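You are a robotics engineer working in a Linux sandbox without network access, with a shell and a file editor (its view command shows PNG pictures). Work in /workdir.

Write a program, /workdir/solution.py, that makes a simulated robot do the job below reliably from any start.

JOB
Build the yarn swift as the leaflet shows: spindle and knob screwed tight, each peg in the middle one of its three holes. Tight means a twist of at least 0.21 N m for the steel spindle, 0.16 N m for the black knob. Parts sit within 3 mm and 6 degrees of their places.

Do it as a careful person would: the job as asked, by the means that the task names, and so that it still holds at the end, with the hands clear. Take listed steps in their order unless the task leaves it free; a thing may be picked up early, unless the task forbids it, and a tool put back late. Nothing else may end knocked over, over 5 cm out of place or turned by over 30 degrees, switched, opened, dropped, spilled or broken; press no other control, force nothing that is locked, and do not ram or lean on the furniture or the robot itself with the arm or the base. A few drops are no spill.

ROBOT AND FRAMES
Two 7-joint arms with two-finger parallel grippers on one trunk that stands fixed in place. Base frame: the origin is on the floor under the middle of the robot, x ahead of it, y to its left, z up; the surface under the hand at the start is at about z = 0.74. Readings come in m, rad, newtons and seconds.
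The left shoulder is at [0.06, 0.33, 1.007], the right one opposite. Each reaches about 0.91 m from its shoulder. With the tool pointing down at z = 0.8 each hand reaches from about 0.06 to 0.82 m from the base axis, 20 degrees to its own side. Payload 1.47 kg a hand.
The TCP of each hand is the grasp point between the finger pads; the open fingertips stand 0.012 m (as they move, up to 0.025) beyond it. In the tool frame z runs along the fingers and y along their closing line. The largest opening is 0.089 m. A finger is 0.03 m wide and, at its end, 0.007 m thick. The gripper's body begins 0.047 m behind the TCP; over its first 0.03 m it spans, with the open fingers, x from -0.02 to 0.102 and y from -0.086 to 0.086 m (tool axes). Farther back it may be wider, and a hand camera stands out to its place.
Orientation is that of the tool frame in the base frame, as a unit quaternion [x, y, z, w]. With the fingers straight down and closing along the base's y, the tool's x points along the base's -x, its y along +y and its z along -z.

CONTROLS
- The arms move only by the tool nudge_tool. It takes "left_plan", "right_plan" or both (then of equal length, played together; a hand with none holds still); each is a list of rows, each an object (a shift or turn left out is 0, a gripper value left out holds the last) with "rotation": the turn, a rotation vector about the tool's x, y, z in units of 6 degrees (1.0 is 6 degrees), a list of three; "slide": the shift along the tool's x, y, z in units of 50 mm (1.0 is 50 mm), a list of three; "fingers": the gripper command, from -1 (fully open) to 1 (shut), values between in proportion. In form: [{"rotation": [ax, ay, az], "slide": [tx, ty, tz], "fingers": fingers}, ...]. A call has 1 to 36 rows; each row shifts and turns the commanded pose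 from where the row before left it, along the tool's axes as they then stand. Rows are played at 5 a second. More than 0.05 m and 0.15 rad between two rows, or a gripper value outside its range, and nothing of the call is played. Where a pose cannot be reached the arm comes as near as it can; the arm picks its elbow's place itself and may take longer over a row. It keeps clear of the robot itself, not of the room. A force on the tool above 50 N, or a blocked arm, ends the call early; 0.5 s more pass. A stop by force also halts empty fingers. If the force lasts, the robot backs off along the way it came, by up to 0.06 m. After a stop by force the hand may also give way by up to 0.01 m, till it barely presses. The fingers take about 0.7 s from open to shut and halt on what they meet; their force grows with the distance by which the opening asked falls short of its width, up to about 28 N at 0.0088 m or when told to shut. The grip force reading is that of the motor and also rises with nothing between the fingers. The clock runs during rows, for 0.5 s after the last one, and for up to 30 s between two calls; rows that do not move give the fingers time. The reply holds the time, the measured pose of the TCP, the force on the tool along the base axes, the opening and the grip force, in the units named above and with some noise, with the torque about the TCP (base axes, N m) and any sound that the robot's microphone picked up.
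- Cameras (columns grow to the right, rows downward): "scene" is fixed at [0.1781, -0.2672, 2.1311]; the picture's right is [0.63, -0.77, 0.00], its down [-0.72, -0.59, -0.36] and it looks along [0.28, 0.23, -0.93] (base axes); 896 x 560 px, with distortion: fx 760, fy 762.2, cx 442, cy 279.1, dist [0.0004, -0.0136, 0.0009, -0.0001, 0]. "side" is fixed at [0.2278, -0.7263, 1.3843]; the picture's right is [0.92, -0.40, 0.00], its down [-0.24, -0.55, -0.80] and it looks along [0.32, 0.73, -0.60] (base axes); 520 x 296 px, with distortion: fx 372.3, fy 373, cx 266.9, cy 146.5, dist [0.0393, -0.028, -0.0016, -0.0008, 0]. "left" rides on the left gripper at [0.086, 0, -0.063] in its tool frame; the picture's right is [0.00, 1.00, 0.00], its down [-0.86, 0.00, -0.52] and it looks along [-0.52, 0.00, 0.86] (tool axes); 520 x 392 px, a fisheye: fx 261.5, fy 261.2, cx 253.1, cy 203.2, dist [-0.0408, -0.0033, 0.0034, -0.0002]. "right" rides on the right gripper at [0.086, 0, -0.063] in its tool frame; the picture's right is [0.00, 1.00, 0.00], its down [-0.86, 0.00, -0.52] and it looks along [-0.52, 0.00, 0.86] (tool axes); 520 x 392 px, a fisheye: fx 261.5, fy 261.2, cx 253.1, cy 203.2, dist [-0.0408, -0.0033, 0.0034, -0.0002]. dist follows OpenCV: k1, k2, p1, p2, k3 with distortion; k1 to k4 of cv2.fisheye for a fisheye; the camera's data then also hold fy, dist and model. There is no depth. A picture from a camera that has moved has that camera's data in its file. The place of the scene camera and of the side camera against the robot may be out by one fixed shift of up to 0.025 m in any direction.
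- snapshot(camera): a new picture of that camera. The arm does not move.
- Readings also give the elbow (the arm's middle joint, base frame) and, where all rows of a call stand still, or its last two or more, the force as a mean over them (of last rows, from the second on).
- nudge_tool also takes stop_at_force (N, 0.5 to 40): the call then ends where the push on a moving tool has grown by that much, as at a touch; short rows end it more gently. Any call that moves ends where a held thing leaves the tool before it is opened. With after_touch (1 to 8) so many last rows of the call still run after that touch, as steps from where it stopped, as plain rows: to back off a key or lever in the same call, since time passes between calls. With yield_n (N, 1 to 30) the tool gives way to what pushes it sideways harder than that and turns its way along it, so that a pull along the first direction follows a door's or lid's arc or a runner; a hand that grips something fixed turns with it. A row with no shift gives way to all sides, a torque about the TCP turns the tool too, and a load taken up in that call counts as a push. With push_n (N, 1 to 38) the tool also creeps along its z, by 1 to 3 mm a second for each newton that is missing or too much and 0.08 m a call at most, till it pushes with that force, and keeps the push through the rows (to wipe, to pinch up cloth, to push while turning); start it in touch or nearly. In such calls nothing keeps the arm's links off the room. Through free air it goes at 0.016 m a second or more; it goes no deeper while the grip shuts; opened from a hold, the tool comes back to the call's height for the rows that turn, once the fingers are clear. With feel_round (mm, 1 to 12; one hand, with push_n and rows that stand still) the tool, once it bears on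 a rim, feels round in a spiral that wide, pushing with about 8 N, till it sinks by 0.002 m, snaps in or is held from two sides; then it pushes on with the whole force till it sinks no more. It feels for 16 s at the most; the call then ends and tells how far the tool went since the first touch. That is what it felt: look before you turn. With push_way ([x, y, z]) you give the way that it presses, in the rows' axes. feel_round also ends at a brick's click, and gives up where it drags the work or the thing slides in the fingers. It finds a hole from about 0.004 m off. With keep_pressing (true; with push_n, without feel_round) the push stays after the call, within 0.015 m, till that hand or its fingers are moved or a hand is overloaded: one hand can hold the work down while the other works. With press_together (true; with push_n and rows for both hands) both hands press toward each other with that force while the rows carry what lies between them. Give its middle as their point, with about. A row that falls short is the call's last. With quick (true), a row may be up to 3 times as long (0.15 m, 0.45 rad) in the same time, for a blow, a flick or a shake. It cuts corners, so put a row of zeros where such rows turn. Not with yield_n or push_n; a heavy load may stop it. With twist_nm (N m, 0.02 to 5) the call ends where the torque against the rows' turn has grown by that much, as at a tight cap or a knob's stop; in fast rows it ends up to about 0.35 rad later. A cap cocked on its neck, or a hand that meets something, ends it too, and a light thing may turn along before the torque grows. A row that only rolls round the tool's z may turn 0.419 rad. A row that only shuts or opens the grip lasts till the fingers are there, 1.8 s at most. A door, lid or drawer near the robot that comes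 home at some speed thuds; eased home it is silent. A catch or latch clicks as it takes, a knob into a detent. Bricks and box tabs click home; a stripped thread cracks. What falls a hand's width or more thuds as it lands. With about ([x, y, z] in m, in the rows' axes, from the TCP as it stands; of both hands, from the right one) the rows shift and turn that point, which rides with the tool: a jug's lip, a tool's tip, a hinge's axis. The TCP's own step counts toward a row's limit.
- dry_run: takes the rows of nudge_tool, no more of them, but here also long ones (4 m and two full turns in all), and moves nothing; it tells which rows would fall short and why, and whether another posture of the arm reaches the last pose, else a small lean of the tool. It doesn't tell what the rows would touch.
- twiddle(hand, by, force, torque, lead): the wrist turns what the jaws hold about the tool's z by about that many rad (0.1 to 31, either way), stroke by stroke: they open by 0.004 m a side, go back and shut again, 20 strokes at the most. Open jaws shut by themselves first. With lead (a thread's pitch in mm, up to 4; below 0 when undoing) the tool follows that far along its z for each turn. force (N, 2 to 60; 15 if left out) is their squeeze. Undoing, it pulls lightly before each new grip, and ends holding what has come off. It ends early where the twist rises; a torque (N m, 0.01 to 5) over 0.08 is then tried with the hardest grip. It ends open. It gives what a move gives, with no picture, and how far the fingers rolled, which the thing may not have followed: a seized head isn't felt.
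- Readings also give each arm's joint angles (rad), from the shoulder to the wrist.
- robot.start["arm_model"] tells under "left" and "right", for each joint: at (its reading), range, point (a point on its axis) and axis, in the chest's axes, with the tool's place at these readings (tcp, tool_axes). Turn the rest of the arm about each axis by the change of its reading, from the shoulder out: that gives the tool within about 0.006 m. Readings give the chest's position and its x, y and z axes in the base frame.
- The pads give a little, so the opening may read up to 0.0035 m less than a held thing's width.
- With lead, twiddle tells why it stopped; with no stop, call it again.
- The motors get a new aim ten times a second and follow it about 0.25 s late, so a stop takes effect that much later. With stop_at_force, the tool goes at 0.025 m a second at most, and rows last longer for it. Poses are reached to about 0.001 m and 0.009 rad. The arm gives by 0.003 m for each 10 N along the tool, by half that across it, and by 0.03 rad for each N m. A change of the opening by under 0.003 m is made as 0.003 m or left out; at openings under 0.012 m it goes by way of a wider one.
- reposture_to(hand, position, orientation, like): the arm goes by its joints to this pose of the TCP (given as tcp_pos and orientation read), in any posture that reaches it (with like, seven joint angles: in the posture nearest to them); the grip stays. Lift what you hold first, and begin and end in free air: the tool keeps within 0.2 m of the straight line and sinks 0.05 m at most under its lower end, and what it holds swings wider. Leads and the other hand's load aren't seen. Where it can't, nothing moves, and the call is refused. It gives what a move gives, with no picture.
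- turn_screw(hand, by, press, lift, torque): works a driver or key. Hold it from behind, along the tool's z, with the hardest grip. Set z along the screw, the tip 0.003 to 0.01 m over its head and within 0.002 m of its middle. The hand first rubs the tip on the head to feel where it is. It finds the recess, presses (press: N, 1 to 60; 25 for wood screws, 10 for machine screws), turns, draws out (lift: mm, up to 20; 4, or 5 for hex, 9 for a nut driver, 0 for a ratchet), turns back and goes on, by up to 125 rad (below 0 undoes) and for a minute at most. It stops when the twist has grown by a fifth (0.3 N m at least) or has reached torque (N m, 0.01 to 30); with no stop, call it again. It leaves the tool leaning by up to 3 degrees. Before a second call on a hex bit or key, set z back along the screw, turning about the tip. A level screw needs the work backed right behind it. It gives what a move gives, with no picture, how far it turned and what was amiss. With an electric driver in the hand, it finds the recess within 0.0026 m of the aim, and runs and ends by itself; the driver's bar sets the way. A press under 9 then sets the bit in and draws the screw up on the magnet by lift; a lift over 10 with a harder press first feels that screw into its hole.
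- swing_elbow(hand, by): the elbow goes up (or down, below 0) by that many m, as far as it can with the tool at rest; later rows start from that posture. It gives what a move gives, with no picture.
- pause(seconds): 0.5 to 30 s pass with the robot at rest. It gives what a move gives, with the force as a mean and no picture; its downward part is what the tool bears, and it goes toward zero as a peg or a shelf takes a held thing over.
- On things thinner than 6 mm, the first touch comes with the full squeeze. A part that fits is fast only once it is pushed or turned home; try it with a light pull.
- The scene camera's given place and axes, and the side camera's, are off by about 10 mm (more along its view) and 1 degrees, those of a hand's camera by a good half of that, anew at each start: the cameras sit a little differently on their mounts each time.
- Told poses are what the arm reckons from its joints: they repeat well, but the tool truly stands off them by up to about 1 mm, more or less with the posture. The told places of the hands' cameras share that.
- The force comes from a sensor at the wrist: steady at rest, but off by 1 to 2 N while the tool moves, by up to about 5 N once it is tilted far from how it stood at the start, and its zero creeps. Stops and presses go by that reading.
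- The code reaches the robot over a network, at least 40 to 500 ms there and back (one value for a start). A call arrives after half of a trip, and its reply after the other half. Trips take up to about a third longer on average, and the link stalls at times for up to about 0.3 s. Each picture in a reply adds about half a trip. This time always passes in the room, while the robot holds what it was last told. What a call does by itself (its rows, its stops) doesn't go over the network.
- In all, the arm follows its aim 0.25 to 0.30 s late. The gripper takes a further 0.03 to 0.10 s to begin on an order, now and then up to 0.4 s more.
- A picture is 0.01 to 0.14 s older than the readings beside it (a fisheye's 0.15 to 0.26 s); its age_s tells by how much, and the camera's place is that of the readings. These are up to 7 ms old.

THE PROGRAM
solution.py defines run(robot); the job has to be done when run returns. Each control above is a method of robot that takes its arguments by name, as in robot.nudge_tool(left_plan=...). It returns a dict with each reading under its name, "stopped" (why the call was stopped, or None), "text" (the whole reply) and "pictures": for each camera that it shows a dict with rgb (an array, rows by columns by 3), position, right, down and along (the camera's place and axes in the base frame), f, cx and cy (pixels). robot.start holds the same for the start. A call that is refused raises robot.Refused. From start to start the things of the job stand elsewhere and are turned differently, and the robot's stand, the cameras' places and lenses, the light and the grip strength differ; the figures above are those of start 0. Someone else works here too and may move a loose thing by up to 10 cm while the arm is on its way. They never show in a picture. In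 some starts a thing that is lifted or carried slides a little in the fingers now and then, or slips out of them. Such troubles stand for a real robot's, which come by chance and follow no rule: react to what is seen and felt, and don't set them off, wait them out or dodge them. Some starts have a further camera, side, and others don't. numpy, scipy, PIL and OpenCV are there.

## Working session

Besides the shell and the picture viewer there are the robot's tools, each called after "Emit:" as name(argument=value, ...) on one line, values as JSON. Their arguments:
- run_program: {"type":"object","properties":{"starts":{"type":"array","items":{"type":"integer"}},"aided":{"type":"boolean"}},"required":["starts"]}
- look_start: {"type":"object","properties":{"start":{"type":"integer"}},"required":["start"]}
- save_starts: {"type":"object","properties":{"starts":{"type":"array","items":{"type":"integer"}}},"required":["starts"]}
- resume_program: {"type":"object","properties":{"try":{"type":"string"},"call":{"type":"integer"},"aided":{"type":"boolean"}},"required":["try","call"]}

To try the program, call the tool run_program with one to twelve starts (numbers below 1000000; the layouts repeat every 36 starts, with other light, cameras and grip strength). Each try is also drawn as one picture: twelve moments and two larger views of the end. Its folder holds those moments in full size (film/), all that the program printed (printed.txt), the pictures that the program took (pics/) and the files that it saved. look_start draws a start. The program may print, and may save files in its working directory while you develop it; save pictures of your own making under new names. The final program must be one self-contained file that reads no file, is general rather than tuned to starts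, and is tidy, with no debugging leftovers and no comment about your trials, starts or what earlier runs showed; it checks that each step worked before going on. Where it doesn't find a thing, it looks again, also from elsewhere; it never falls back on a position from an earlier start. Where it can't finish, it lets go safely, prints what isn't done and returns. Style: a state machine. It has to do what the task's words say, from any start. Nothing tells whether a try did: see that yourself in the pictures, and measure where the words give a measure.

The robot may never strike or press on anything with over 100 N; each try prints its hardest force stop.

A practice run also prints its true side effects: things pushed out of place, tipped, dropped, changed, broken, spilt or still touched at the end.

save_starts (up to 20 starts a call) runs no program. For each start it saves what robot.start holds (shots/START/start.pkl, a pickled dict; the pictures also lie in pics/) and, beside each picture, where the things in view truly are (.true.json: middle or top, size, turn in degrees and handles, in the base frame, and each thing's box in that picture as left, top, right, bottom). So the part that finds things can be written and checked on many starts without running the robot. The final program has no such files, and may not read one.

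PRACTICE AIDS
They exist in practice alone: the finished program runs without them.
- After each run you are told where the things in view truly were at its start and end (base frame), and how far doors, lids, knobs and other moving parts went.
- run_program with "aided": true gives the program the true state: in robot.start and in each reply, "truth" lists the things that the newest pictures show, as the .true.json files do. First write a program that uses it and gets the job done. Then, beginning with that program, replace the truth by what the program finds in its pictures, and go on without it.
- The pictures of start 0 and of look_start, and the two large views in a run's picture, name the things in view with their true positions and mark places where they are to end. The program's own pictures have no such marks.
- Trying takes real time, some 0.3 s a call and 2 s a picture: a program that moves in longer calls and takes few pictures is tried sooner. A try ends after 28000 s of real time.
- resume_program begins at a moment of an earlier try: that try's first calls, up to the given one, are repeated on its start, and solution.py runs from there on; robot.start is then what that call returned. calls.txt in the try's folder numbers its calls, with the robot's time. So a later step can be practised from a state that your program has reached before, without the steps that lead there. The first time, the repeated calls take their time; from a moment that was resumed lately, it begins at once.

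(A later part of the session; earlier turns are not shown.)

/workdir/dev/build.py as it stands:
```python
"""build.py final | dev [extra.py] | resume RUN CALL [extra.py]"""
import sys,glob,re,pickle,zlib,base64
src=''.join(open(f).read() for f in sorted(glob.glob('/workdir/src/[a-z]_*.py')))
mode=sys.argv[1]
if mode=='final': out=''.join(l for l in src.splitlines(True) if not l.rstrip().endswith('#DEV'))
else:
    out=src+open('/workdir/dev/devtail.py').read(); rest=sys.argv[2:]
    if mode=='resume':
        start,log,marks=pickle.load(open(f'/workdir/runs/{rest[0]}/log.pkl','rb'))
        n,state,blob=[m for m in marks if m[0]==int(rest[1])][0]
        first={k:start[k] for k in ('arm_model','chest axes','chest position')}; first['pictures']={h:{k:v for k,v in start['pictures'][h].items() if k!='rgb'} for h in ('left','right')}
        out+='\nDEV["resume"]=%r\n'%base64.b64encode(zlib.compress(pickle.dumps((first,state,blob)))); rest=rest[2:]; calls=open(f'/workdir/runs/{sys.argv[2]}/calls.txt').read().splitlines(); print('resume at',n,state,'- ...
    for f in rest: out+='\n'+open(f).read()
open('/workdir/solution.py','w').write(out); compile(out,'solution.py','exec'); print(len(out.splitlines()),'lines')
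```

Emit:
run_program(starts=[149,150,151,152,153,154,155,156,157,158,159,160])

```text
start 149: the program ran to its end; ended at 1319 s after 551 calls; force stops 0; side effects: none; picture: runs/065_start149/film.png
truly, at the start (base frame, m): beech foot middle [0.673, 0.071, 0.753], turned 32.0 degrees; walnut foot middle [0.649, -0.039, 0.753], turned 2.0 degrees; beech arm middle [0.391, 0.123, 0.749], turned 100.0 degrees; walnut arm middle [0.5, -0.113, 0.749], turned -86.0 degrees; wooden spacer middle [0.713, -0.096, 0.753], turned 1.0 degrees; brass bearing ring middle [0.765, -0.225, 0.744], turned -39.0 degrees; brass bearing ring middle [0.375, -0.105, 0.744], turned -168.0 degrees; wooden peg middle [0.538, 0.27, 0.798], turned 103.0 degrees; wooden peg middle [0.55, 0.222, 0.798], turned 103.0 degrees; wooden peg middle [0.587, 0.282, 0.798], turned 103.0 degrees; wooden peg middle [0.598, 0.233, 0.798], turned 103.0 degrees; steel spindle middle [0.736, 0.333, 0.751], turned 39.0 degrees; black knob middle [0.604, -0.208, 0.75], turned 50.0 degrees; peg block middle [0.593, 0.257, 0.753], turned -77.0 degrees
truly, at the end (base frame, m): beech foot middle [0.534, -0.131, 0.753], turned -52.0 degrees; walnut foot middle [0.534, -0.131, 0.753], turned 39.0 degrees; beech arm middle [0.534, -0.131, 0.825], turned 172.0 degrees; walnut arm middle [0.534, -0.131, 0.825], turned -98.0 degrees; wooden spacer middle [0.534, -0.131, 0.795], turned -127.0 degrees; brass bearing ring middle [0.534, -0.131, 0.838], turned 13.0 degrees; brass bearing ring middle [0.535, -0.131, 0.812], turned -169.0 degrees; wooden peg middle [0.643, -0.146, 0.866], turned -53.0 degrees; wooden peg middle [0.425, -0.116, 0.866], turned 157.0 degrees; wooden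 peg middle [0.549, -0.022, 0.866], turned 36.0 degrees; wooden peg middle [0.519, -0.24, 0.866], turned -68.0 degrees; steel spindle middle [0.534, -0.131, 0.799], turned -14.0 degrees; black knob middle [0.534, -0.131, 0.853], turned 95.0 degrees; peg block middle [0.592, 0.258, 0.753], turned -77.0 degrees; starched round mat middle [0.625, 0.72, 0.788], turned -79.0 degrees
spindle: turned home with 0.29 N m
spacer: stopped in row 6 (right hand): the held thing left the tool; the commanded pose is now the measured one
spacer: it does not go home
spacer: the spacer is askew in the fingers
walnut arm: stopped in row 4 (right hand): the held thing left the tool; the commanded pose is now the measured one
knob: turned home with 0.29 N m
The swift is built.

start 150: the program ran to its end; ended at 1225 s after 486 calls; force stops 0; side effects: none; picture: runs/065_start150/film.png
truly, at the start (base frame, m): beech foot middle [0.632, 0.007, 0.753], turned -95.0 degrees; walnut foot middle [0.766, -0.107, 0.753], turned 69.0 degrees; beech arm middle [0.485, 0.183, 0.749], turned 79.0 degrees; walnut arm middle [0.532, -0.24, 0.749], turned -90.0 degrees; wooden spacer middle [0.713, -0.366, 0.753], turned -40.0 degrees; brass bearing ring middle [0.477, -0.142, 0.744], turned 94.0 degrees; brass bearing ring middle [0.595, -0.255, 0.744], turned 167.0 degrees; wooden peg middle [0.629, 0.235, 0.798], turned 80.0 degrees; wooden peg middle [0.62, 0.185, 0.798], turned 80.0 degrees; wooden peg middle [0.678, 0.226, 0.798], turned 80.0 degrees; wooden peg middle [0.669, 0.177, 0.798], turned 80.0 degrees; steel spindle middle [0.808, 0.27, 0.751], turned 29.0 degrees; black knob middle [0.747, -0.298, 0.75], turned 140.0 degrees; starched round mat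 middle [0.675, 0.57, 0.788], turned -79.0 degrees; drying stand middle [0.675, 0.57, 0.763], turned 90.0 degrees
truly, at the end (base frame, m): beech foot middle [0.592, -0.048, 0.753], turned -153.0 degrees; walnut foot middle [0.592, -0.048, 0.753], turned -62.0 degrees; beech arm middle [0.592, -0.048, 0.825], turned 74.0 degrees; walnut arm middle [0.592, -0.048, 0.825], turned 162.0 degrees; wooden spacer middle [0.592, -0.048, 0.795], turned -77.0 degrees; brass bearing ring middle [0.593, -0.048, 0.812], turned -5.0 degrees; brass bearing ring middle [0.592, -0.048, 0.838], turned -135.0 degrees; wooden peg middle [0.697, -0.081, 0.866], turned -77.0 degrees; wooden peg middle [0.487, -0.014, 0.866], turned 147.0 degrees; wooden peg middle [0.622, 0.058, 0.866], turned 13.0 degrees; wooden peg middle [0.562, -0.154, 0.866], turned -107.0 degrees; steel spindle middle [0.592, -0.048, 0.799], turned -15.0 degrees; black knob middle [0.592, -0.048, 0.853], turned 139.0 degrees; starched round mat middle [0.675, 0.57, 0.788], turned -79.0 degrees; drying stand middle [0.675, 0.57, 0.763], turned 90.0 degrees
spindle: turned home with 0.27 N m
knob: turned home with 0.29 N m
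The swift is built.

start 151: the program ran to its end; ended at 1097 s after 485 calls; force stops 0; side effects: none; picture: runs/065_start151/film.png
truly, at the start (base frame, m): beech foot middle [0.693, 0.115, 0.753], turned -124.0 degrees; walnut foot middle [0.653, -0.032, 0.753], turned 179.0 degrees; beech arm middle [0.434, 0.173, 0.749], turned 121.0 degrees; walnut arm middle [0.439, -0.164, 0.749], turned -113.0 degrees; wooden spacer middle [0.691, -0.215, 0.753], turned -32.0 degrees; brass bearing ring middle [0.699, -0.27, 0.744], turned 111.0 degrees; brass bearing ring middle [0.74, -0.161, 0.744], turned -74.0 degrees; wooden peg middle [0.617, 0.334, 0.798], turned 97.0 degrees; wooden peg middle [0.623, 0.285, 0.798], turned 97.0 degrees; wooden peg middle [0.666, 0.34, 0.798], turned 97.0 degrees; wooden peg middle [0.672, 0.291, 0.798], turned 97.0 degrees; steel spindle middle [0.753, 0.354, 0.799], turned 54.0 degrees; black knob middle [0.795, -0.06, 0.75], turned -139.0 degrees; starched round mat middle [0.675, 0.67, 0.788], turned -79.0 degrees; drying stand middle [0.675, 0.67, 0.763], turned 90.0 degrees
truly, at the end (base frame, m): beech foot middle [0.518, -0.106, 0.753], turned 118.0 degrees; walnut foot middle [0.518, -0.106, 0.753], turned 29.0 degrees; beech arm middle [0.517, -0.106, 0.825], turned 164.0 degrees; walnut arm middle [0.517, -0.106, 0.825], turned -107.0 degrees; wooden spacer middle [0.518, -0.107, 0.795], turned -35.0 degrees; brass bearing ring middle [0.518, -0.107, 0.838], turned 172.0 degrees; brass bearing ring middle [0.518, -0.106, 0.812], turned -105.0 degrees; wooden peg middle [0.485, -0.211, 0.866], turned -167.0 degrees; wooden peg middle [0.55, -0.001, 0.866], turned 58.0 degrees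; wooden peg middle [0.623, -0.135, 0.866], turned -75.0 degrees; wooden peg middle [0.411, -0.077, 0.866], turned 178.0 degrees; steel spindle middle [0.518, -0.106, 0.799], turned -137.0 degrees; black knob middle [0.518, -0.106, 0.853], turned -113.0 degrees; peg block middle [0.669, 0.316, 0.753], turned -83.0 degrees; starched round mat middle [0.675, 0.67, 0.788], turned -79.0 degrees
spindle: turned home with 0.29 N m
knob: turned home with 0.29 N m
The swift is built.

start 152: the program ran to its end; ended at 1080 s after 490 calls; force stops 0; side effects: none; picture: runs/065_start152/film.png
truly, at the start (base frame, m): beech foot middle [0.443, 0.155, 0.753], turned 7.0 degrees; walnut foot middle [0.568, -0.15, 0.753], turned -104.0 degrees; beech arm middle [0.385, 0.052, 0.749], turned -3.0 degrees; walnut arm middle [0.495, -0.17, 0.749], turned -90.0 degrees; wooden spacer middle [0.699, -0.178, 0.753], turned 39.0 degrees; brass bearing ring middle [0.419, -0.036, 0.744], turned 120.0 degrees; brass bearing ring middle [0.662, -0.082, 0.744], turned -22.0 degrees; wooden peg middle [0.616, 0.308, 0.798], turned 89.0 degrees; wooden peg middle [0.615, 0.258, 0.798], turned 89.0 degrees; wooden peg middle [0.666, 0.307, 0.798], turned 89.0 degrees; wooden peg middle [0.665, 0.257, 0.798], turned 89.0 degrees; steel spindle middle [0.753, 0.336, 0.751], turned 83.0 degrees; black knob middle [0.646, -0.245, 0.75], turned 157.0 degrees; starched round mat middle [0.625, 0.62, 0.788], turned -79.0 degrees; drying stand middle [0.625, 0.62, 0.763], turned 90.0 degrees
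truly, at the end (base frame, m): beech foot middle [0.45, -0.098, 0.753], turned -134.0 degrees; walnut foot middle [0.45, -0.098, 0.753], turned 137.0 degrees; beech arm middle [0.45, -0.098, 0.825], turned -89.0 degrees; walnut arm middle [0.45, -0.098, 0.825], turned 1.0 degrees; wooden spacer middle [0.45, -0.098, 0.795], turned 7.0 degrees; brass bearing ring middle [0.45, -0.098, 0.838], turned 112.0 degrees; brass bearing ring middle [0.45, -0.098, 0.812], turned -85.0 degrees; wooden peg middle [0.452, -0.208, 0.866], turned -165.0 degrees; wooden peg middle [0.448, 0.012, 0.866], turned 61.0 degrees; wooden peg middle [0.561, -0.096, 0.866], turned -74.0 degrees; wooden peg middle [0.34, -0.1, 0.866], turned 167.0 degrees; steel spindle middle [0.45, -0.098, 0.799], turned 9.0 degrees; black knob middle [0.45, -0.098, 0.853], turned -120.0 degrees; starched round mat middle [0.625, 0.62, 0.788], turned -79.0 degrees; peg block middle [0.665, 0.283, 0.753], turned -91.0 degrees
spindle: turned home with 0.29 N m
knob: turned home with 0.25 N m
The swift is built.

start 153: the program ran to its end; ended at 1257 s after 515 calls; force stops 0; side effects: none; picture: runs/065_start153/film.png
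truly, at the start (base frame, m): beech foot middle [0.628, 0.041, 0.753], turned 160.0 degrees; walnut foot middle [0.602, -0.167, 0.753], turned 89.0 degrees; beech arm middle [0.4, 0.124, 0.749], turned -89.0 degrees; walnut arm middle [0.534, -0.206, 0.749], turned -88.0 degrees; wooden spacer middle [0.781, -0.286, 0.753], turned 151.0 degrees; brass bearing ring middle [0.446, -0.155, 0.744], turned -46.0 degrees; brass bearing ring middle [0.73, -0.202, 0.744], turned 10.0 degrees; wooden peg middle [0.568, 0.227, 0.798], turned 100.0 degrees; wooden peg middle [0.577, 0.177, 0.798], turned 100.0 degrees; wooden peg middle [0.617, 0.235, 0.798], turned 100.0 degrees; wooden peg middle [0.626, 0.186, 0.798], turned 100.0 degrees; steel spindle middle [0.811, 0.306, 0.751], turned 150.0 degrees; black knob middle [0.739, -0.071, 0.75], turned 109.0 degrees; peg block middle [0.621, 0.211, 0.753], turned -80.0 degrees
truly, at the end (base frame, m): beech foot middle [0.52, -0.032, 0.753], turned -146.0 degrees; walnut foot middle [0.52, -0.032, 0.753], turned -55.0 degrees; beech arm middle [0.52, -0.032, 0.825], turned -100.0 degrees; walnut arm middle [0.52, -0.032, 0.825], turned 169.0 degrees; wooden spacer middle [0.52, -0.033, 0.795], turned 128.0 degrees; brass bearing ring middle [0.52, -0.032, 0.812], turned -144.0 degrees; brass bearing ring middle [0.52, -0.032, 0.838], turned -30.0 degrees; wooden peg middle [0.628, -0.054, 0.866], turned -56.0 degrees; wooden peg middle [0.412, -0.011, 0.866], turned 154.0 degrees; wooden peg middle [0.538, 0.076, 0.866], turned 36.0 degrees; wooden peg middle [0.502, -0.141, 0.866], turned -114.0 degrees; steel spindle middle [0.52, -0.032, 0.799], turned -20.0 degrees; black knob middle [0.52, -0.032, 0.853], turned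 -17.0 degrees; starched round mat middle [0.675, 0.57, 0.788], turned -79.0 degrees; drying stand middle [0.675, 0.57, 0.763], turned 90.0 degrees; peg block middle [0.621, 0.211, 0.753], turned -80.0 degrees
spindle: the spindle is not where it was
spindle: turned home with 0.26 N m
knob: turned home with 0.29 N m
The swift is built.

start 154: the program ran to its end; ended at 1246 s after 472 calls; force stops 0; side effects: none; picture: runs/065_start154/film.png
truly, at the start (base frame, m): beech foot middle [0.463, 0.35, 0.753], turned 124.0 degrees; walnut foot middle [0.779, -0.196, 0.753], turned -178.0 degrees; beech arm middle [0.394, -0.038, 0.749], turned -106.0 degrees; walnut arm middle [0.556, -0.092, 0.749], turned -97.0 degrees; wooden spacer middle [0.459, -0.284, 0.753], turned 122.0 degrees; brass bearing ring middle [0.666, -0.031, 0.744], turned -138.0 degrees; brass bearing ring middle [0.719, -0.022, 0.744], turned 56.0 degrees; wooden peg middle [0.595, 0.33, 0.798], turned 90.0 degrees; wooden peg middle [0.595, 0.28, 0.798], turned 90.0 degrees; wooden peg middle [0.645, 0.33, 0.798], turned 90.0 degrees; wooden peg middle [0.645, 0.28, 0.798], turned 90.0 degrees; steel spindle middle [0.706, 0.166, 0.751], turned 135.0 degrees; black knob middle [0.649, -0.27, 0.75], turned 8.0 degrees; peg block middle [0.645, 0.305, 0.753], turned -90.0 degrees; starched round mat middle [0.625, 0.67, 0.788], turned -79.0 degrees; drying stand middle [0.625, 0.67, 0.763], turned 90.0 degrees
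truly, at the end (base frame, m): beech foot middle [0.528, -0.092, 0.753], turned 31.0 degrees; walnut foot middle [0.528, -0.092, 0.753], turned 122.0 degrees; beech arm middle [0.528, -0.092, 0.825], turned -103.0 degrees; walnut arm middle [0.528, -0.092, 0.825], turned -14.0 degrees; wooden spacer middle [0.528, -0.092, 0.795], turned 73.0 degrees; brass bearing ring middle [0.528, -0.091, 0.838], turned 74.0 degrees; wooden peg middle [0.634, -0.118, 0.866], turned -74.0 degrees; wooden peg middle [0.421, -0.065, 0.866], turned 151.0 degrees; wooden peg middle [0.552, 0.016, 0.866], turned 33.0 degrees; wooden peg middle [0.504, -0.199, 0.866], turned -102.0 degrees; steel spindle middle [0.528, -0.092, 0.799], turned -25.0 degrees; black knob middle [0.528, -0.092, 0.853], turned 21.0 degrees; peg block middle [0.645, 0.305, 0.753], turned -90.0 degrees; starched round mat middle [0.625, 0.67, 0.788], turned -79.0 degrees; drying stand middle [0.625, 0.67, 0.763], turned 90.0 degrees
spindle: turned home with 0.29 N m
knob: turned home with 0.29 N m
The swift is built.

start 155: the program ran to its end; ended at 1137 s after 475 calls; force stops 0; side effects: none; picture: runs/065_start155/film.png
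truly, at the start (base frame, m): beech foot middle [0.715, -0.003, 0.753], turned -104.0 degrees; walnut foot middle [0.602, 0.029, 0.753], turned 97.0 degrees; beech arm middle [0.423, 0.231, 0.749], turned -92.0 degrees; walnut arm middle [0.37, -0.153, 0.749], turned 67.0 degrees; wooden spacer middle [0.509, -0.093, 0.753], turned 6.0 degrees; brass bearing ring middle [0.73, -0.323, 0.744], turned 176.0 degrees; brass bearing ring middle [0.589, -0.179, 0.744], turned 125.0 degrees; wooden peg middle [0.565, 0.254, 0.798], turned 88.0 degrees; wooden peg middle [0.563, 0.204, 0.798], turned 88.0 degrees; wooden peg middle [0.615, 0.252, 0.798], turned 88.0 degrees; wooden peg middle [0.613, 0.202, 0.798], turned 88.0 degrees; steel spindle middle [0.719, 0.208, 0.751], turned 28.0 degrees; black knob middle [0.556, -0.358, 0.75], turned -168.0 degrees; peg block middle [0.614, 0.227, 0.753], turned -92.0 degrees
truly, at the end (base frame, m): beech foot middle [0.518, -0.038, 0.753], turned -118.0 degrees; walnut foot middle [0.518, -0.038, 0.753], turned -27.0 degrees; beech arm middle [0.518, -0.038, 0.825], turned -72.0 degrees; walnut arm middle [0.519, -0.038, 0.825], turned 18.0 degrees; wooden spacer middle [0.518, -0.038, 0.795], turned 4.0 degrees; brass bearing ring middle [0.519, -0.038, 0.838], turned 164.0 degrees; brass bearing ring middle [0.518, -0.038, 0.812], turned 74.0 degrees; wooden peg middle [0.552, -0.143, 0.866], turned -132.0 degrees; wooden peg middle [0.485, 0.066, 0.866], turned 92.0 degrees; wooden peg middle [0.624, -0.005, 0.866], turned -42.0 degrees; wooden peg middle [0.415, -0.072, 0.866], turned -163.0 degrees; steel spindle middle [0.518, -0.038, 0.799], turned -4.0 degrees; black knob middle [0.518, -0.038, 0.853], turned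 -102.0 degrees; starched round mat middle [0.625, 0.62, 0.788], turned -79.0 degrees; peg block middle [0.614, 0.227, 0.753], turned -92.0 degrees
spindle: turned home with 0.29 N m
knob: turned home with 0.24 N m
The swift is built.

start 156: the program ran to its end; ended at 662 s after 291 calls; force stops 0; side effects: none; picture: runs/065_start156/film.png
truly, at the start (base frame, m): beech foot middle [0.588, 0.072, 0.753], turned 74.0 degrees; walnut foot middle [0.622, -0.183, 0.753], turned 167.0 degrees; beech arm middle [0.489, 0.268, 0.749], turned -84.0 degrees; walnut arm middle [0.377, 0.095, 0.749], turned 79.0 degrees; wooden spacer middle [0.612, -0.288, 0.753], turned 122.0 degrees; brass bearing ring middle [0.674, -0.025, 0.744], turned -128.0 degrees; brass bearing ring middle [0.732, -0.308, 0.744], turned -172.0 degrees; wooden peg middle [0.603, 0.321, 0.798], turned 75.0 degrees; wooden peg middle [0.59, 0.272, 0.798], turned 75.0 degrees; wooden peg middle [0.651, 0.308, 0.798], turned 75.0 degrees; wooden peg middle [0.638, 0.259, 0.798], turned 75.0 degrees; steel spindle middle [0.725, 0.238, 0.799], turned 92.0 degrees; black knob middle [0.871, -0.21, 0.75], turned 19.0 degrees; peg block middle [0.645, 0.284, 0.753], turned -105.0 degrees
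truly, at the end (base frame, m): beech foot middle [0.519, -0.03, 0.753], turned -50.0 degrees; walnut foot middle [0.519, -0.03, 0.753], turned -139.0 degrees; beech arm middle [0.519, -0.03, 0.825], turned -5.0 degrees; walnut arm middle [0.519, -0.03, 0.825], turned 85.0 degrees; wooden spacer middle [0.52, -0.03, 0.795], turned 161.0 degrees; brass bearing ring middle [0.519, -0.03, 0.812], turned -133.0 degrees; brass bearing ring middle [0.52, -0.03, 0.838], turned 168.0 degrees; wooden peg middle [0.603, 0.321, 0.798], turned 75.0 degrees; wooden peg middle [0.59, 0.272, 0.798], turned 75.0 degrees; wooden peg middle [0.651, 0.308, 0.798], turned 75.0 degrees; wooden peg middle [0.638, 0.259, 0.798], turned 75.0 degrees; steel spindle middle [0.519, -0.03, 0.799], turned 7.0 degrees; black knob middle [0.323, -0.171, 0.75], turned -26.0 degrees; starched round mat middle [0.625, 0.62, 0.788], turned -79.0 degrees; drying stand middle [0.625, 0.62, 0.763], turned 90.0 degrees; peg block middle [0.645, 0.284, 0.753], turned -105.0 degrees
spindle: turned home with 0.29 N m
knob: reposture_to was refused: it found no way there; nothing moved
knob: reposture_to was refused: it found no way there; nothing moved
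knob: reposture_to was refused: it found no way there; nothing moved
knob: reposture_to was refused: it found no way there; nothing moved
knob: reposture_to was refused: it found no way there; nothing moved
knob: reposture_to was refused: it found no way there; nothing moved
knob: reposture_to was refused: it found no way there; nothing moved
knob: reposture_to was refused: it found no way there; nothing moved
knob: reposture_to was refused: it found no way there; nothing moved
knob: reposture_to was refused: it found no way there; nothing moved
knob: reposture_to was refused: it found no way there; nothing moved
knob: reposture_to was refused: it found no way there; nothing moved
knob: reposture_to was refused: it found no way there; nothing moved
Not done: knob not fitted; peg 1 not fitted; peg 2 not fitted; peg 3 not fitted; peg 4 not fitted

start 157: the program ran to its end; ended at 1110 s after 475 calls; force stops 0; side effects: none; picture: runs/065_start157/film.png
truly, at the start (base frame, m): beech foot middle [0.607, -0.024, 0.753], turned -62.0 degrees; walnut foot middle [0.757, -0.303, 0.753], turned -147.0 degrees; beech arm middle [0.526, 0.129, 0.749], turned -171.0 degrees; walnut arm middle [0.327, -0.101, 0.749], turned 85.0 degrees; wooden spacer middle [0.598, -0.196, 0.753], turned -3.0 degrees; brass bearing ring middle [0.679, -0.183, 0.744], turned 134.0 degrees; brass bearing ring middle [0.606, -0.277, 0.744], turned -58.0 degrees; wooden peg middle [0.571, 0.284, 0.798], turned 109.0 degrees; wooden peg middle [0.588, 0.237, 0.798], turned 109.0 degrees; wooden peg middle [0.619, 0.301, 0.798], turned 109.0 degrees; wooden peg middle [0.635, 0.253, 0.798], turned 109.0 degrees; steel spindle middle [0.791, 0.297, 0.751], turned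 -152.0 degrees; black knob middle [0.448, -0.197, 0.75], turned -14.0 degrees; peg block middle [0.627, 0.277, 0.753], turned -71.0 degrees; leaflet middle [0.889, 0.03, 0.873], turned -90.0 degrees
truly, at the end (base frame, m): beech foot middle [0.566, -0.027, 0.753], turned -133.0 degrees; walnut foot middle [0.566, -0.027, 0.753], turned 138.0 degrees; beech arm middle [0.565, -0.027, 0.825], turned 93.0 degrees; walnut arm middle [0.566, -0.027, 0.825], turned 3.0 degrees; wooden spacer middle [0.566, -0.027, 0.795], turned 5.0 degrees; brass bearing ring middle [0.566, -0.027, 0.812], turned 93.0 degrees; brass bearing ring middle [0.566, -0.027, 0.838], turned -53.0 degrees; wooden peg middle [0.571, -0.136, 0.866], turned -118.0 degrees; wooden peg middle [0.56, 0.083, 0.866], turned 77.0 degrees; wooden peg middle [0.676, -0.022, 0.866], turned -43.0 degrees; wooden peg middle [0.455, -0.032, 0.866], turned -178.0 degrees; steel spindle middle [0.566, -0.027, 0.799], turned -26.0 degrees; black knob middle [0.566, -0.027, 0.853], turned 35.0 degrees; starched round mat middle [0.625, 0.62, 0.788], turned -79.0 degrees; peg block middle [0.626, 0.277, 0.753], turned -71.0 degrees
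spindle: turned home with 0.29 N m
knob: turned home with 0.24 N m
The swift is built.

start 158: the program ran to its end; ended at 1314 s after 624 calls; force stops 0; side effects: none; picture: runs/065_start158/film.png
truly, at the start (base frame, m): beech foot middle [0.647, -0.025, 0.753], turned -124.0 degrees; walnut foot middle [0.795, -0.276, 0.753], turned -85.0 degrees; beech arm middle [0.431, 0.123, 0.749], turned -116.0 degrees; walnut arm middle [0.57, -0.387, 0.749], turned 3.0 degrees; wooden spacer middle [0.535, -0.137, 0.753], turned -124.0 degrees; brass bearing ring middle [0.785, -0.114, 0.744], turned -66.0 degrees; brass bearing ring middle [0.723, -0.252, 0.744], turned 104.0 degrees; wooden peg middle [0.637, 0.212, 0.798], turned 80.0 degrees; wooden peg middle [0.628, 0.163, 0.798], turned 80.0 degrees; wooden peg middle [0.686, 0.203, 0.798], turned 80.0 degrees; wooden peg middle [0.677, 0.154, 0.798], turned 80.0 degrees; steel spindle middle [0.804, 0.152, 0.751], turned -42.0 degrees; black knob middle [0.595, -0.269, 0.75], turned -77.0 degrees; starched round mat middle [0.675, 0.52, 0.788], turned -79.0 degrees; drying stand middle [0.675, 0.52, 0.763], turned 90.0 degrees
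truly, at the end (base frame, m): beech foot middle [0.519, -0.053, 0.753], turned -134.0 degrees; walnut foot middle [0.519, -0.053, 0.753], turned -43.0 degrees; beech arm middle [0.519, -0.053, 0.825], turned -88.0 degrees; walnut arm middle [0.519, -0.053, 0.825], turned 2.0 degrees; wooden spacer middle [0.52, -0.053, 0.795], turned -109.0 degrees; brass bearing ring middle [0.519, -0.053, 0.812], turned -145.0 degrees; brass bearing ring middle [0.52, -0.053, 0.838], turned 41.0 degrees; wooden peg middle [0.523, -0.164, 0.866], turned -149.0 degrees; wooden peg middle [0.516, 0.057, 0.866], turned 76.0 degrees; wooden peg middle [0.629, -0.05, 0.866], turned -58.0 degrees; wooden peg middle [0.41, -0.057, 0.866], turned -164.0 degrees; steel spindle middle [0.519, -0.053, 0.799], turned -101.0 degrees; black knob middle [0.519, -0.053, 0.853], turned -48.0 degrees; starched round mat middle [0.675, 0.52, 0.788], turned -79.0 degrees; drying stand middle [0.675, 0.52, 0.763], turned 90.0 degrees
walnut foot: stopped in row 8 (right hand): the held thing left the tool; the commanded pose is now the measured one
spindle: turned home with 0.29 N m
knob: turned home with 0.29 N m
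peg 2: it does not find its hole
peg 2: it does not find its hole
The swift is built.

start 159: the program ran to its end; ended at 1124 s after 492 calls; force stops 0; side effects: none; picture: runs/065_start159/film.png
truly, at the start (base frame, m): beech foot middle [0.712, 0.137, 0.753], turned 83.0 degrees; walnut foot middle [0.612, 0.07, 0.753], turned 109.0 degrees; beech arm middle [0.493, 0.249, 0.749], turned -89.0 degrees; walnut arm middle [0.415, 0.118, 0.749], turned -79.0 degrees; wooden spacer middle [0.739, -0.066, 0.753], turned 168.0 degrees; brass bearing ring middle [0.637, -0.323, 0.744], turned 163.0 degrees; brass bearing ring middle [0.629, -0.066, 0.744], turned 73.0 degrees; wooden peg middle [0.577, 0.354, 0.798], turned 86.0 degrees; wooden peg middle [0.574, 0.304, 0.798], turned 86.0 degrees; wooden peg middle [0.627, 0.351, 0.798], turned 86.0 degrees; wooden peg middle [0.624, 0.301, 0.798], turned 86.0 degrees; steel spindle middle [0.716, 0.419, 0.751], turned -56.0 degrees; black knob middle [0.765, -0.135, 0.75], turned -9.0 degrees; peg block middle [0.625, 0.326, 0.753], turned -94.0 degrees
truly, at the end (base frame, m): beech foot middle [0.512, -0.155, 0.753], turned 35.0 degrees; walnut foot middle [0.512, -0.155, 0.753], turned 126.0 degrees; beech arm middle [0.512, -0.155, 0.825], turned -99.0 degrees; walnut arm middle [0.512, -0.155, 0.825], turned 170.0 degrees; wooden spacer middle [0.512, -0.155, 0.795], turned 114.0 degrees; brass bearing ring middle [0.512, -0.155, 0.838], turned -153.0 degrees; brass bearing ring middle [0.512, -0.155, 0.812], turned -31.0 degrees; wooden peg middle [0.62, -0.175, 0.866], turned -84.0 degrees; wooden peg middle [0.403, -0.136, 0.866], turned 50.0 degrees; wooden peg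 middle [0.529, -0.047, 0.866], turned 7.0 degrees; wooden peg middle [0.494, -0.263, 0.866], turned 126.0 degrees; steel spindle middle [0.512, -0.155, 0.799], turned -18.0 degrees; black knob middle [0.512, -0.155, 0.853], turned 85.0 degrees; peg block middle [0.625, 0.326, 0.753], turned -94.0 degrees; starched round mat middle [0.625, 0.67, 0.788], turned -79.0 degrees; drying stand middle [0.625, 0.67, 0.763], turned 90.0 degrees
beech foot: the walnut arm is not where it was
spindle: turned home with 0.28 N m
knob: turned home with 0.29 N m
The swift is built.

start 160: the program ran to its end; ended at 1196 s after 499 calls; force stops 0; side effects: none; picture: runs/065_start160/film.png
truly, at the start (base frame, m): beech foot middle [0.386, 0.128, 0.753], turned -76.0 degrees; walnut foot middle [0.709, -0.142, 0.753], turned -30.0 degrees; beech arm middle [0.488, 0.271, 0.749], turned 88.0 degrees; walnut arm middle [0.422, -0.134, 0.749], turned 144.0 degrees; wooden spacer middle [0.679, 0.02, 0.753], turned -171.0 degrees; brass bearing ring middle [0.761, -0.301, 0.744], turned 118.0 degrees; brass bearing ring middle [0.676, -0.259, 0.744], turned 147.0 degrees; wooden peg middle [0.651, 0.274, 0.798], turned 128.0 degrees; wooden peg middle [0.682, 0.235, 0.798], turned 128.0 degrees; wooden peg middle [0.691, 0.305, 0.798], turned 128.0 degrees; wooden peg middle [0.722, 0.266, 0.798], turned 128.0 degrees; steel spindle middle [0.75, 0.091, 0.751], turned -57.0 degrees; black knob middle [0.574, -0.292, 0.75], turned -111.0 degrees; starched round mat middle [0.675, 0.62, 0.788], turned -79.0 degrees; drying stand middle [0.675, 0.62, 0.763], turned 90.0 degrees
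truly, at the end (base frame, m): beech foot middle [0.525, -0.031, 0.753], turned -149.0 degrees; walnut foot middle [0.525, -0.031, 0.753], turned -58.0 degrees; beech arm middle [0.524, -0.031, 0.825], turned 77.0 degrees; walnut arm middle [0.524, -0.031, 0.825], turned 166.0 degrees; wooden spacer middle [0.525, -0.032, 0.795], turned 174.0 degrees; brass bearing ring middle [0.525, -0.031, 0.838], turned 146.0 degrees; brass bearing ring middle [0.525, -0.031, 0.812], turned 69.0 degrees; wooden peg middle [0.5, -0.139, 0.866], turned -133.0 degrees; wooden peg middle [0.418, -0.004, 0.866], turned 152.0 degrees; wooden peg middle [0.549, 0.077, 0.866], turned 62.0 degrees; wooden peg middle [0.631, -0.058, 0.866], turned -15.0 degrees; steel spindle middle [0.525, -0.031, 0.799], turned -54.0 degrees; black knob middle [0.525, -0.031, 0.853], turned -93.0 degrees; starched round mat middle [0.675, 0.62, 0.788], turned -79.0 degrees; drying stand middle [0.675, 0.62, 0.763], turned 90.0 degrees
spindle: turned home with 0.29 N m
upper ring: stopped in row 9 (right hand): the held thing left the tool; the commanded pose is now the measured one
knob: turned home with 0.29 N m
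The swift is built.
```

View /workdir/runs/065_start156/film.png

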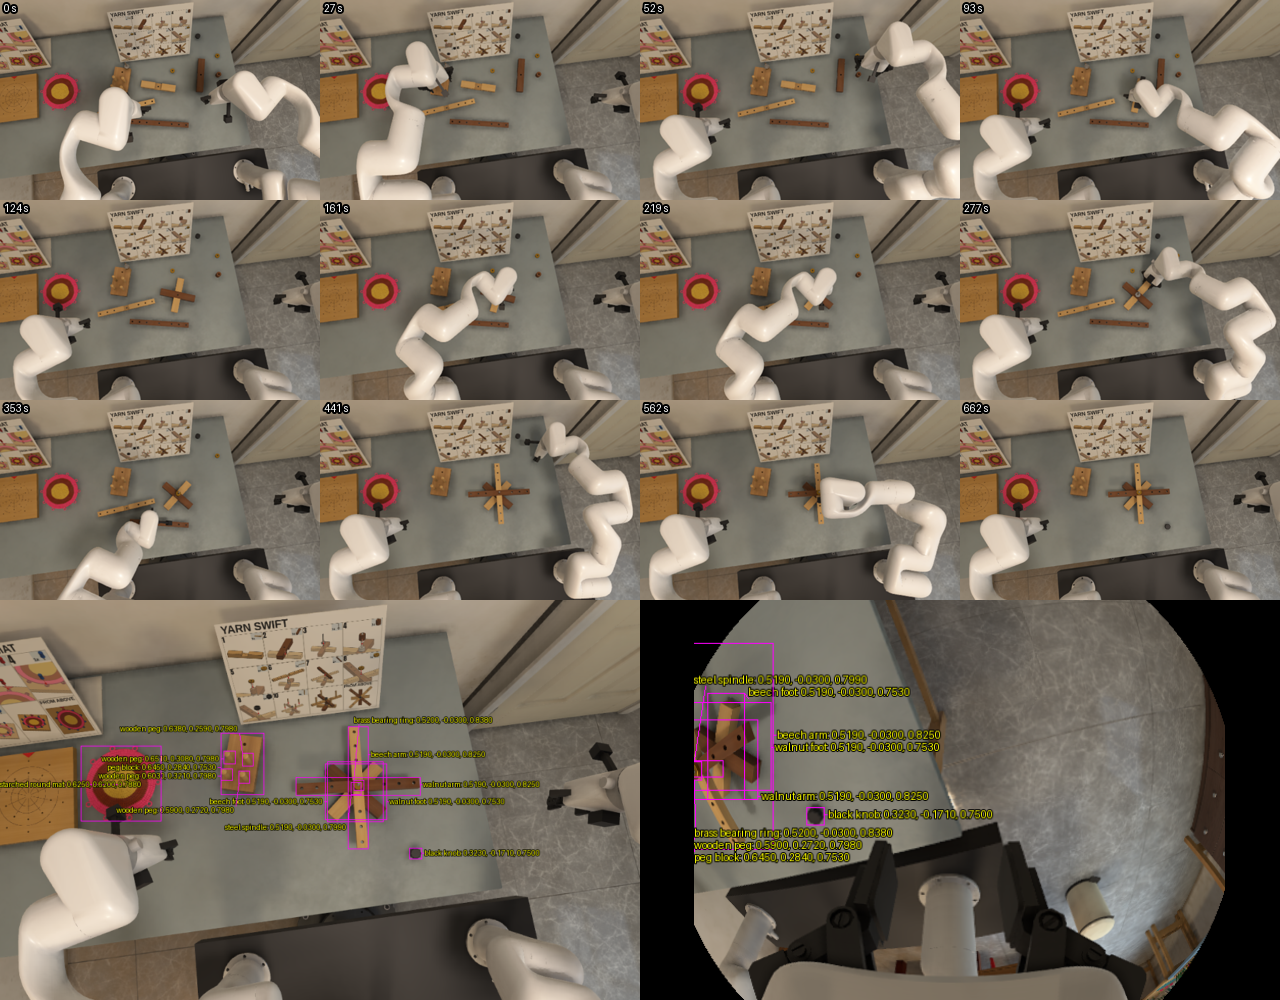

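```bash
cd /workdir; cmp solution.py tmp/final_v4.py && echo same; tail -62 runs/065_start156/calls.txt | tr '\n' ';'; echo; ls runs/065_start156/pics | tail -12; ls runs/065_start156/film
```

```text
same
217 538.8 s nudge_tool;218 539.0 s snapshot;219 542.5 s nudge_tool;220 543.5 s nudge_tool;221 544.6 s nudge_tool;222 548.6 s nudge_tool;223 548.9 s snapshot;224 552.2 s nudge_tool;225 553.1 s nudge_tool;226 554.3 s nudge_tool;227 558.3 s nudge_tool;228 558.5 s snapshot;229 561.8 s nudge_tool;230 562.8 s nudge_tool;231 564.0 s nudge_tool;232 568.0 s nudge_tool;233 568.2 s snapshot;234 571.5 s nudge_tool;235 572.5 s nudge_tool;236 573.7 s nudge_tool;237 577.7 s nudge_tool;238 577.9 s snapshot;239 581.3 s nudge_tool;240 582.2 s nudge_tool;241 583.4 s nudge_tool;242 587.4 s nudge_tool;243 587.6 s snapshot;244 590.9 s nudge_tool;245 591.9 s nudge_tool;246 593.1 s nudge_tool;247 597.1 s nudge_tool;248 597.3 s snapshot;249 600.6 s nudge_tool;250 601.6 s nudge_tool;251 602.8 s nudge_tool;252 606.8 s nudge_tool;253 607.0 s snapshot;254 610.3 s nudge_tool;255 611.3 s nudge_tool;256 612.5 s nudge_tool;257 616.5 s nudge_tool;258 616.7 s snapshot;259 620.2 s nudge_tool;260 621.2 s nudge_tool;261 622.4 s nudge_tool;262 626.4 s nudge_tool;263 626.6 s snapshot;264 630.0 s nudge_tool;265 631.0 s nudge_tool;266 632.1 s nudge_tool;267 636.1 s nudge_tool;268 636.3 s snapshot;269 639.6 s nudge_tool;270 640.7 s nudge_tool;271 641.9 s nudge_tool;272 644.9 s nudge_tool;273 645.1 s snapshot;274 646.2 s nudge_tool;275 649.6 s nudge_tool;276 652.1 s nudge_tool;277 655.3 s nudge_tool;278 661.8 s reposture_to;
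298_right.json
298_right.png
304_right.json
304_right.png
310_right.json
310_right.png
317_right.json
317_right.png
323_right.json
323_right.png
329_right.json
329_right.png
00_0s.png
01_27s.png
02_52s.png
03_93s.png
04_124s.png
05_161s.png
06_219s.png
07_277s.png
08_353s.png
09_441s.png
10_562s.png
11_662s.png
```

```bash
cd /workdir; sed -n 178,222p runs/065_start156/calls.txt | tr '\n' ';'; echo; python3 - <<'E'
import json,glob,numpy as np
for f in sorted(glob.glob('runs/065_start156/pics/*.json'))[-24:]:
    j=json.load(open(f)); print(f[-14:],np.round(j['position'],3),np.round(j['along'],2),np.round(j['right'],2))
E
python3 dev/build.py dev
```

```text
178 436.9 s nudge_tool;179 437.1 s snapshot;180 441.0 s nudge_tool;181 442.4 s nudge_tool;182 443.9 s nudge_tool;183 445.5 s nudge_tool;184 449.3 s nudge_tool;185 449.5 s snapshot;186 450.8 s nudge_tool;187 452.1 s nudge_tool;188 456.7 s nudge_tool;189 459.4 s nudge_tool;190 459.6 s snapshot;191 477.8 s nudge_tool;192 478.0 s snapshot;193 486.1 s nudge_tool;194 490.5 s nudge_tool;195 491.9 s nudge_tool;196 493.2 s nudge_tool;197 494.9 s nudge_tool;198 499.7 s nudge_tool;199 499.9 s snapshot;200 501.0 s nudge_tool;201 504.6 s nudge_tool;202 507.3 s nudge_tool;203 511.4 s nudge_tool;204 511.6 s snapshot;205 515.5 s nudge_tool;206 516.9 s nudge_tool;207 518.3 s nudge_tool;208 519.9 s nudge_tool;209 522.9 s nudge_tool;210 523.9 s nudge_tool;211 525.1 s nudge_tool;212 529.1 s nudge_tool;213 529.3 s snapshot;214 532.6 s nudge_tool;215 533.6 s nudge_tool;216 534.8 s nudge_tool;217 538.8 s nudge_tool;218 539.0 s snapshot;219 542.5 s nudge_tool;220 543.5 s nudge_tool;221 544.6 s nudge_tool;222 548.6 s nudge_tool;
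/188_left.json [ 0.559 -0.075  0.968] [-0.51  0.04 -0.86] [-0.09 -1.    0.  ]
/196_left.json [ 0.563 -0.036  0.968] [-0.51  0.04 -0.86] [-0.08 -1.    0.  ]
/198_left.json [0.298 0.071 0.886] [ 0.13  0.5  -0.86] [-0.97  0.26  0.  ]
/204_left.json [ 0.475 -0.072  0.96 ] [ 0.04  0.51 -0.86] [-1.    0.08  0.  ]
/212_left.json [ 0.515 -0.075  0.966] [ 0.05  0.52 -0.85] [-1.    0.08 -0.  ]
215_right.json [ 0.776 -0.232  0.886] [-0.26 -0.45 -0.85] [ 0.87 -0.5   0.  ]
222_right.json [0.585 0.026 0.97 ] [-0.4  -0.33 -0.85] [ 0.64 -0.76 -0.  ]
227_right.json [0.583 0.024 0.985] [-0.39 -0.33 -0.86] [ 0.64 -0.76  0.  ]
230_right.json [ 0.874 -0.207  1.129] [ 0.25  0.15 -0.96] [ 0.51 -0.86 -0.  ]
237_right.json [ 0.356 -0.216  0.923] [ 0.26 -0.15 -0.95] [-0.5  -0.87  0.  ]
243_right.json [ 0.438 -0.193  0.89 ] [-0.5  -0.13 -0.86] [ 0.26 -0.97  0.  ]
253_right.json [ 0.551 -0.122  0.984] [-0.51 -0.   -0.86] [-0. -1.  0.]
260_right.json [ 0.551 -0.122  0.984] [-0.52 -0.   -0.86] [-0. -1.  0.]
266_right.json [ 0.551 -0.122  0.984] [-0.52 -0.   -0.86] [ 0.01 -1.    0.  ]
272_right.json [ 0.55  -0.122  0.984] [-0.51 -0.   -0.86] [-0. -1.  0.]
279_right.json [ 0.551 -0.122  0.984] [-0.52 -0.   -0.86] [ 0. -1. -0.]
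285_right.json [ 0.551 -0.12   0.984] [-0.52 -0.01 -0.86] [ 0.01 -1.    0.  ]
291_right.json [ 0.55  -0.121  0.984] [-0.51 -0.   -0.86] [ 0. -1.  0.]
298_right.json [ 0.551 -0.123  0.984] [-0.52  0.   -0.86] [-0. -1.  0.]
304_right.json [ 0.551 -0.122  0.984] [-0.52  0.   -0.86] [-0. -1. -0.]
310_right.json [ 0.55  -0.122  0.984] [-0.52  0.   -0.85] [-0.01 -1.   -0.  ]
317_right.json [ 0.55  -0.122  0.984] [-0.51  0.   -0.86] [-0. -1. -0.]
323_right.json [ 0.55  -0.122  0.984] [-0.51 -0.   -0.86] [ 0. -1.  0.]
329_right.json [ 0.398 -0.128  0.88 ] [-0.45 -0.26 -0.86] [ 0.5  -0.87  0.  ]
2748 lines
```

Emit:
run_program(starts=[156], aided=true)

```text
start 156: the program ran to its end; ended at 676 s after 303 calls; force stops 0; side effects: none; picture: runs/066_start156/film.png
truly, at the start (base frame, m): beech foot middle [0.588, 0.072, 0.753], turned 74.0 degrees; walnut foot middle [0.622, -0.183, 0.753], turned 167.0 degrees; beech arm middle [0.489, 0.268, 0.749], turned -84.0 degrees; walnut arm middle [0.377, 0.095, 0.749], turned 79.0 degrees; wooden spacer middle [0.612, -0.288, 0.753], turned 122.0 degrees; brass bearing ring middle [0.674, -0.025, 0.744], turned -128.0 degrees; brass bearing ring middle [0.732, -0.308, 0.744], turned -172.0 degrees; wooden peg middle [0.603, 0.321, 0.798], turned 75.0 degrees; wooden peg middle [0.59, 0.272, 0.798], turned 75.0 degrees; wooden peg middle [0.651, 0.308, 0.798], turned 75.0 degrees; wooden peg middle [0.638, 0.259, 0.798], turned 75.0 degrees; steel spindle middle [0.725, 0.238, 0.799], turned 92.0 degrees; black knob middle [0.871, -0.21, 0.75], turned 19.0 degrees; peg block middle [0.645, 0.284, 0.753], turned -105.0 degrees
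truly, at the end (base frame, m): beech foot middle [0.52, -0.032, 0.753], turned -60.0 degrees; walnut foot middle [0.52, -0.032, 0.753], turned -149.0 degrees; beech arm middle [0.521, -0.031, 0.825], turned -15.0 degrees; walnut arm middle [0.521, -0.031, 0.825], turned 75.0 degrees; wooden spacer middle [0.52, -0.032, 0.795], turned 151.0 degrees; brass bearing ring middle [0.52, -0.031, 0.812], turned -173.0 degrees; brass bearing ring middle [0.52, -0.031, 0.838], turned 157.0 degrees; wooden peg middle [0.603, 0.321, 0.798], turned 75.0 degrees; wooden peg middle [0.59, 0.272, 0.798], turned 75.0 degrees; wooden peg middle [0.651, 0.308, 0.798], turned 75.0 degrees; wooden peg middle [0.638, 0.259, 0.798], turned 75.0 degrees; steel spindle middle [0.52, -0.032, 0.799], turned 1.0 degrees; black knob middle [0.323, -0.171, 0.75], turned -55.0 degrees; starched round mat middle [0.625, 0.62, 0.788], turned -79.0 degrees; drying stand middle [0.625, 0.62, 0.763], turned 90.0 degrees; peg block middle [0.645, 0.284, 0.753], turned -105.0 degrees
spindle: turned home with 0.29 N m
knob: reposture_to was refused: it found no way there; nothing moved
knob: reposture_to was refused: it found no way there; nothing moved
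knob: reposture_to was refused: it found no way there; nothing moved
knob: reposture_to was refused: it found no way there; nothing moved
knob: reposture_to was refused: it found no way there; nothing moved
knob: reposture_to was refused: it found no way there; nothing moved
knob: reposture_to was refused: it found no way there; nothing moved
knob: reposture_to was refused: it found no way there; nothing moved
knob: reposture_to was refused: it found no way there; nothing moved
knob: reposture_to was refused: it found no way there; nothing moved
knob: reposture_to was refused: it found no way there; nothing moved
knob: reposture_to was refused: it found no way there; nothing moved
knob: reposture_to was refused: it found no way there; nothing moved
Not done: knob not fitted; peg 1 not fitted; peg 2 not fitted; peg 3 not fitted; peg 4 not fitted
calls 303 real 987
```

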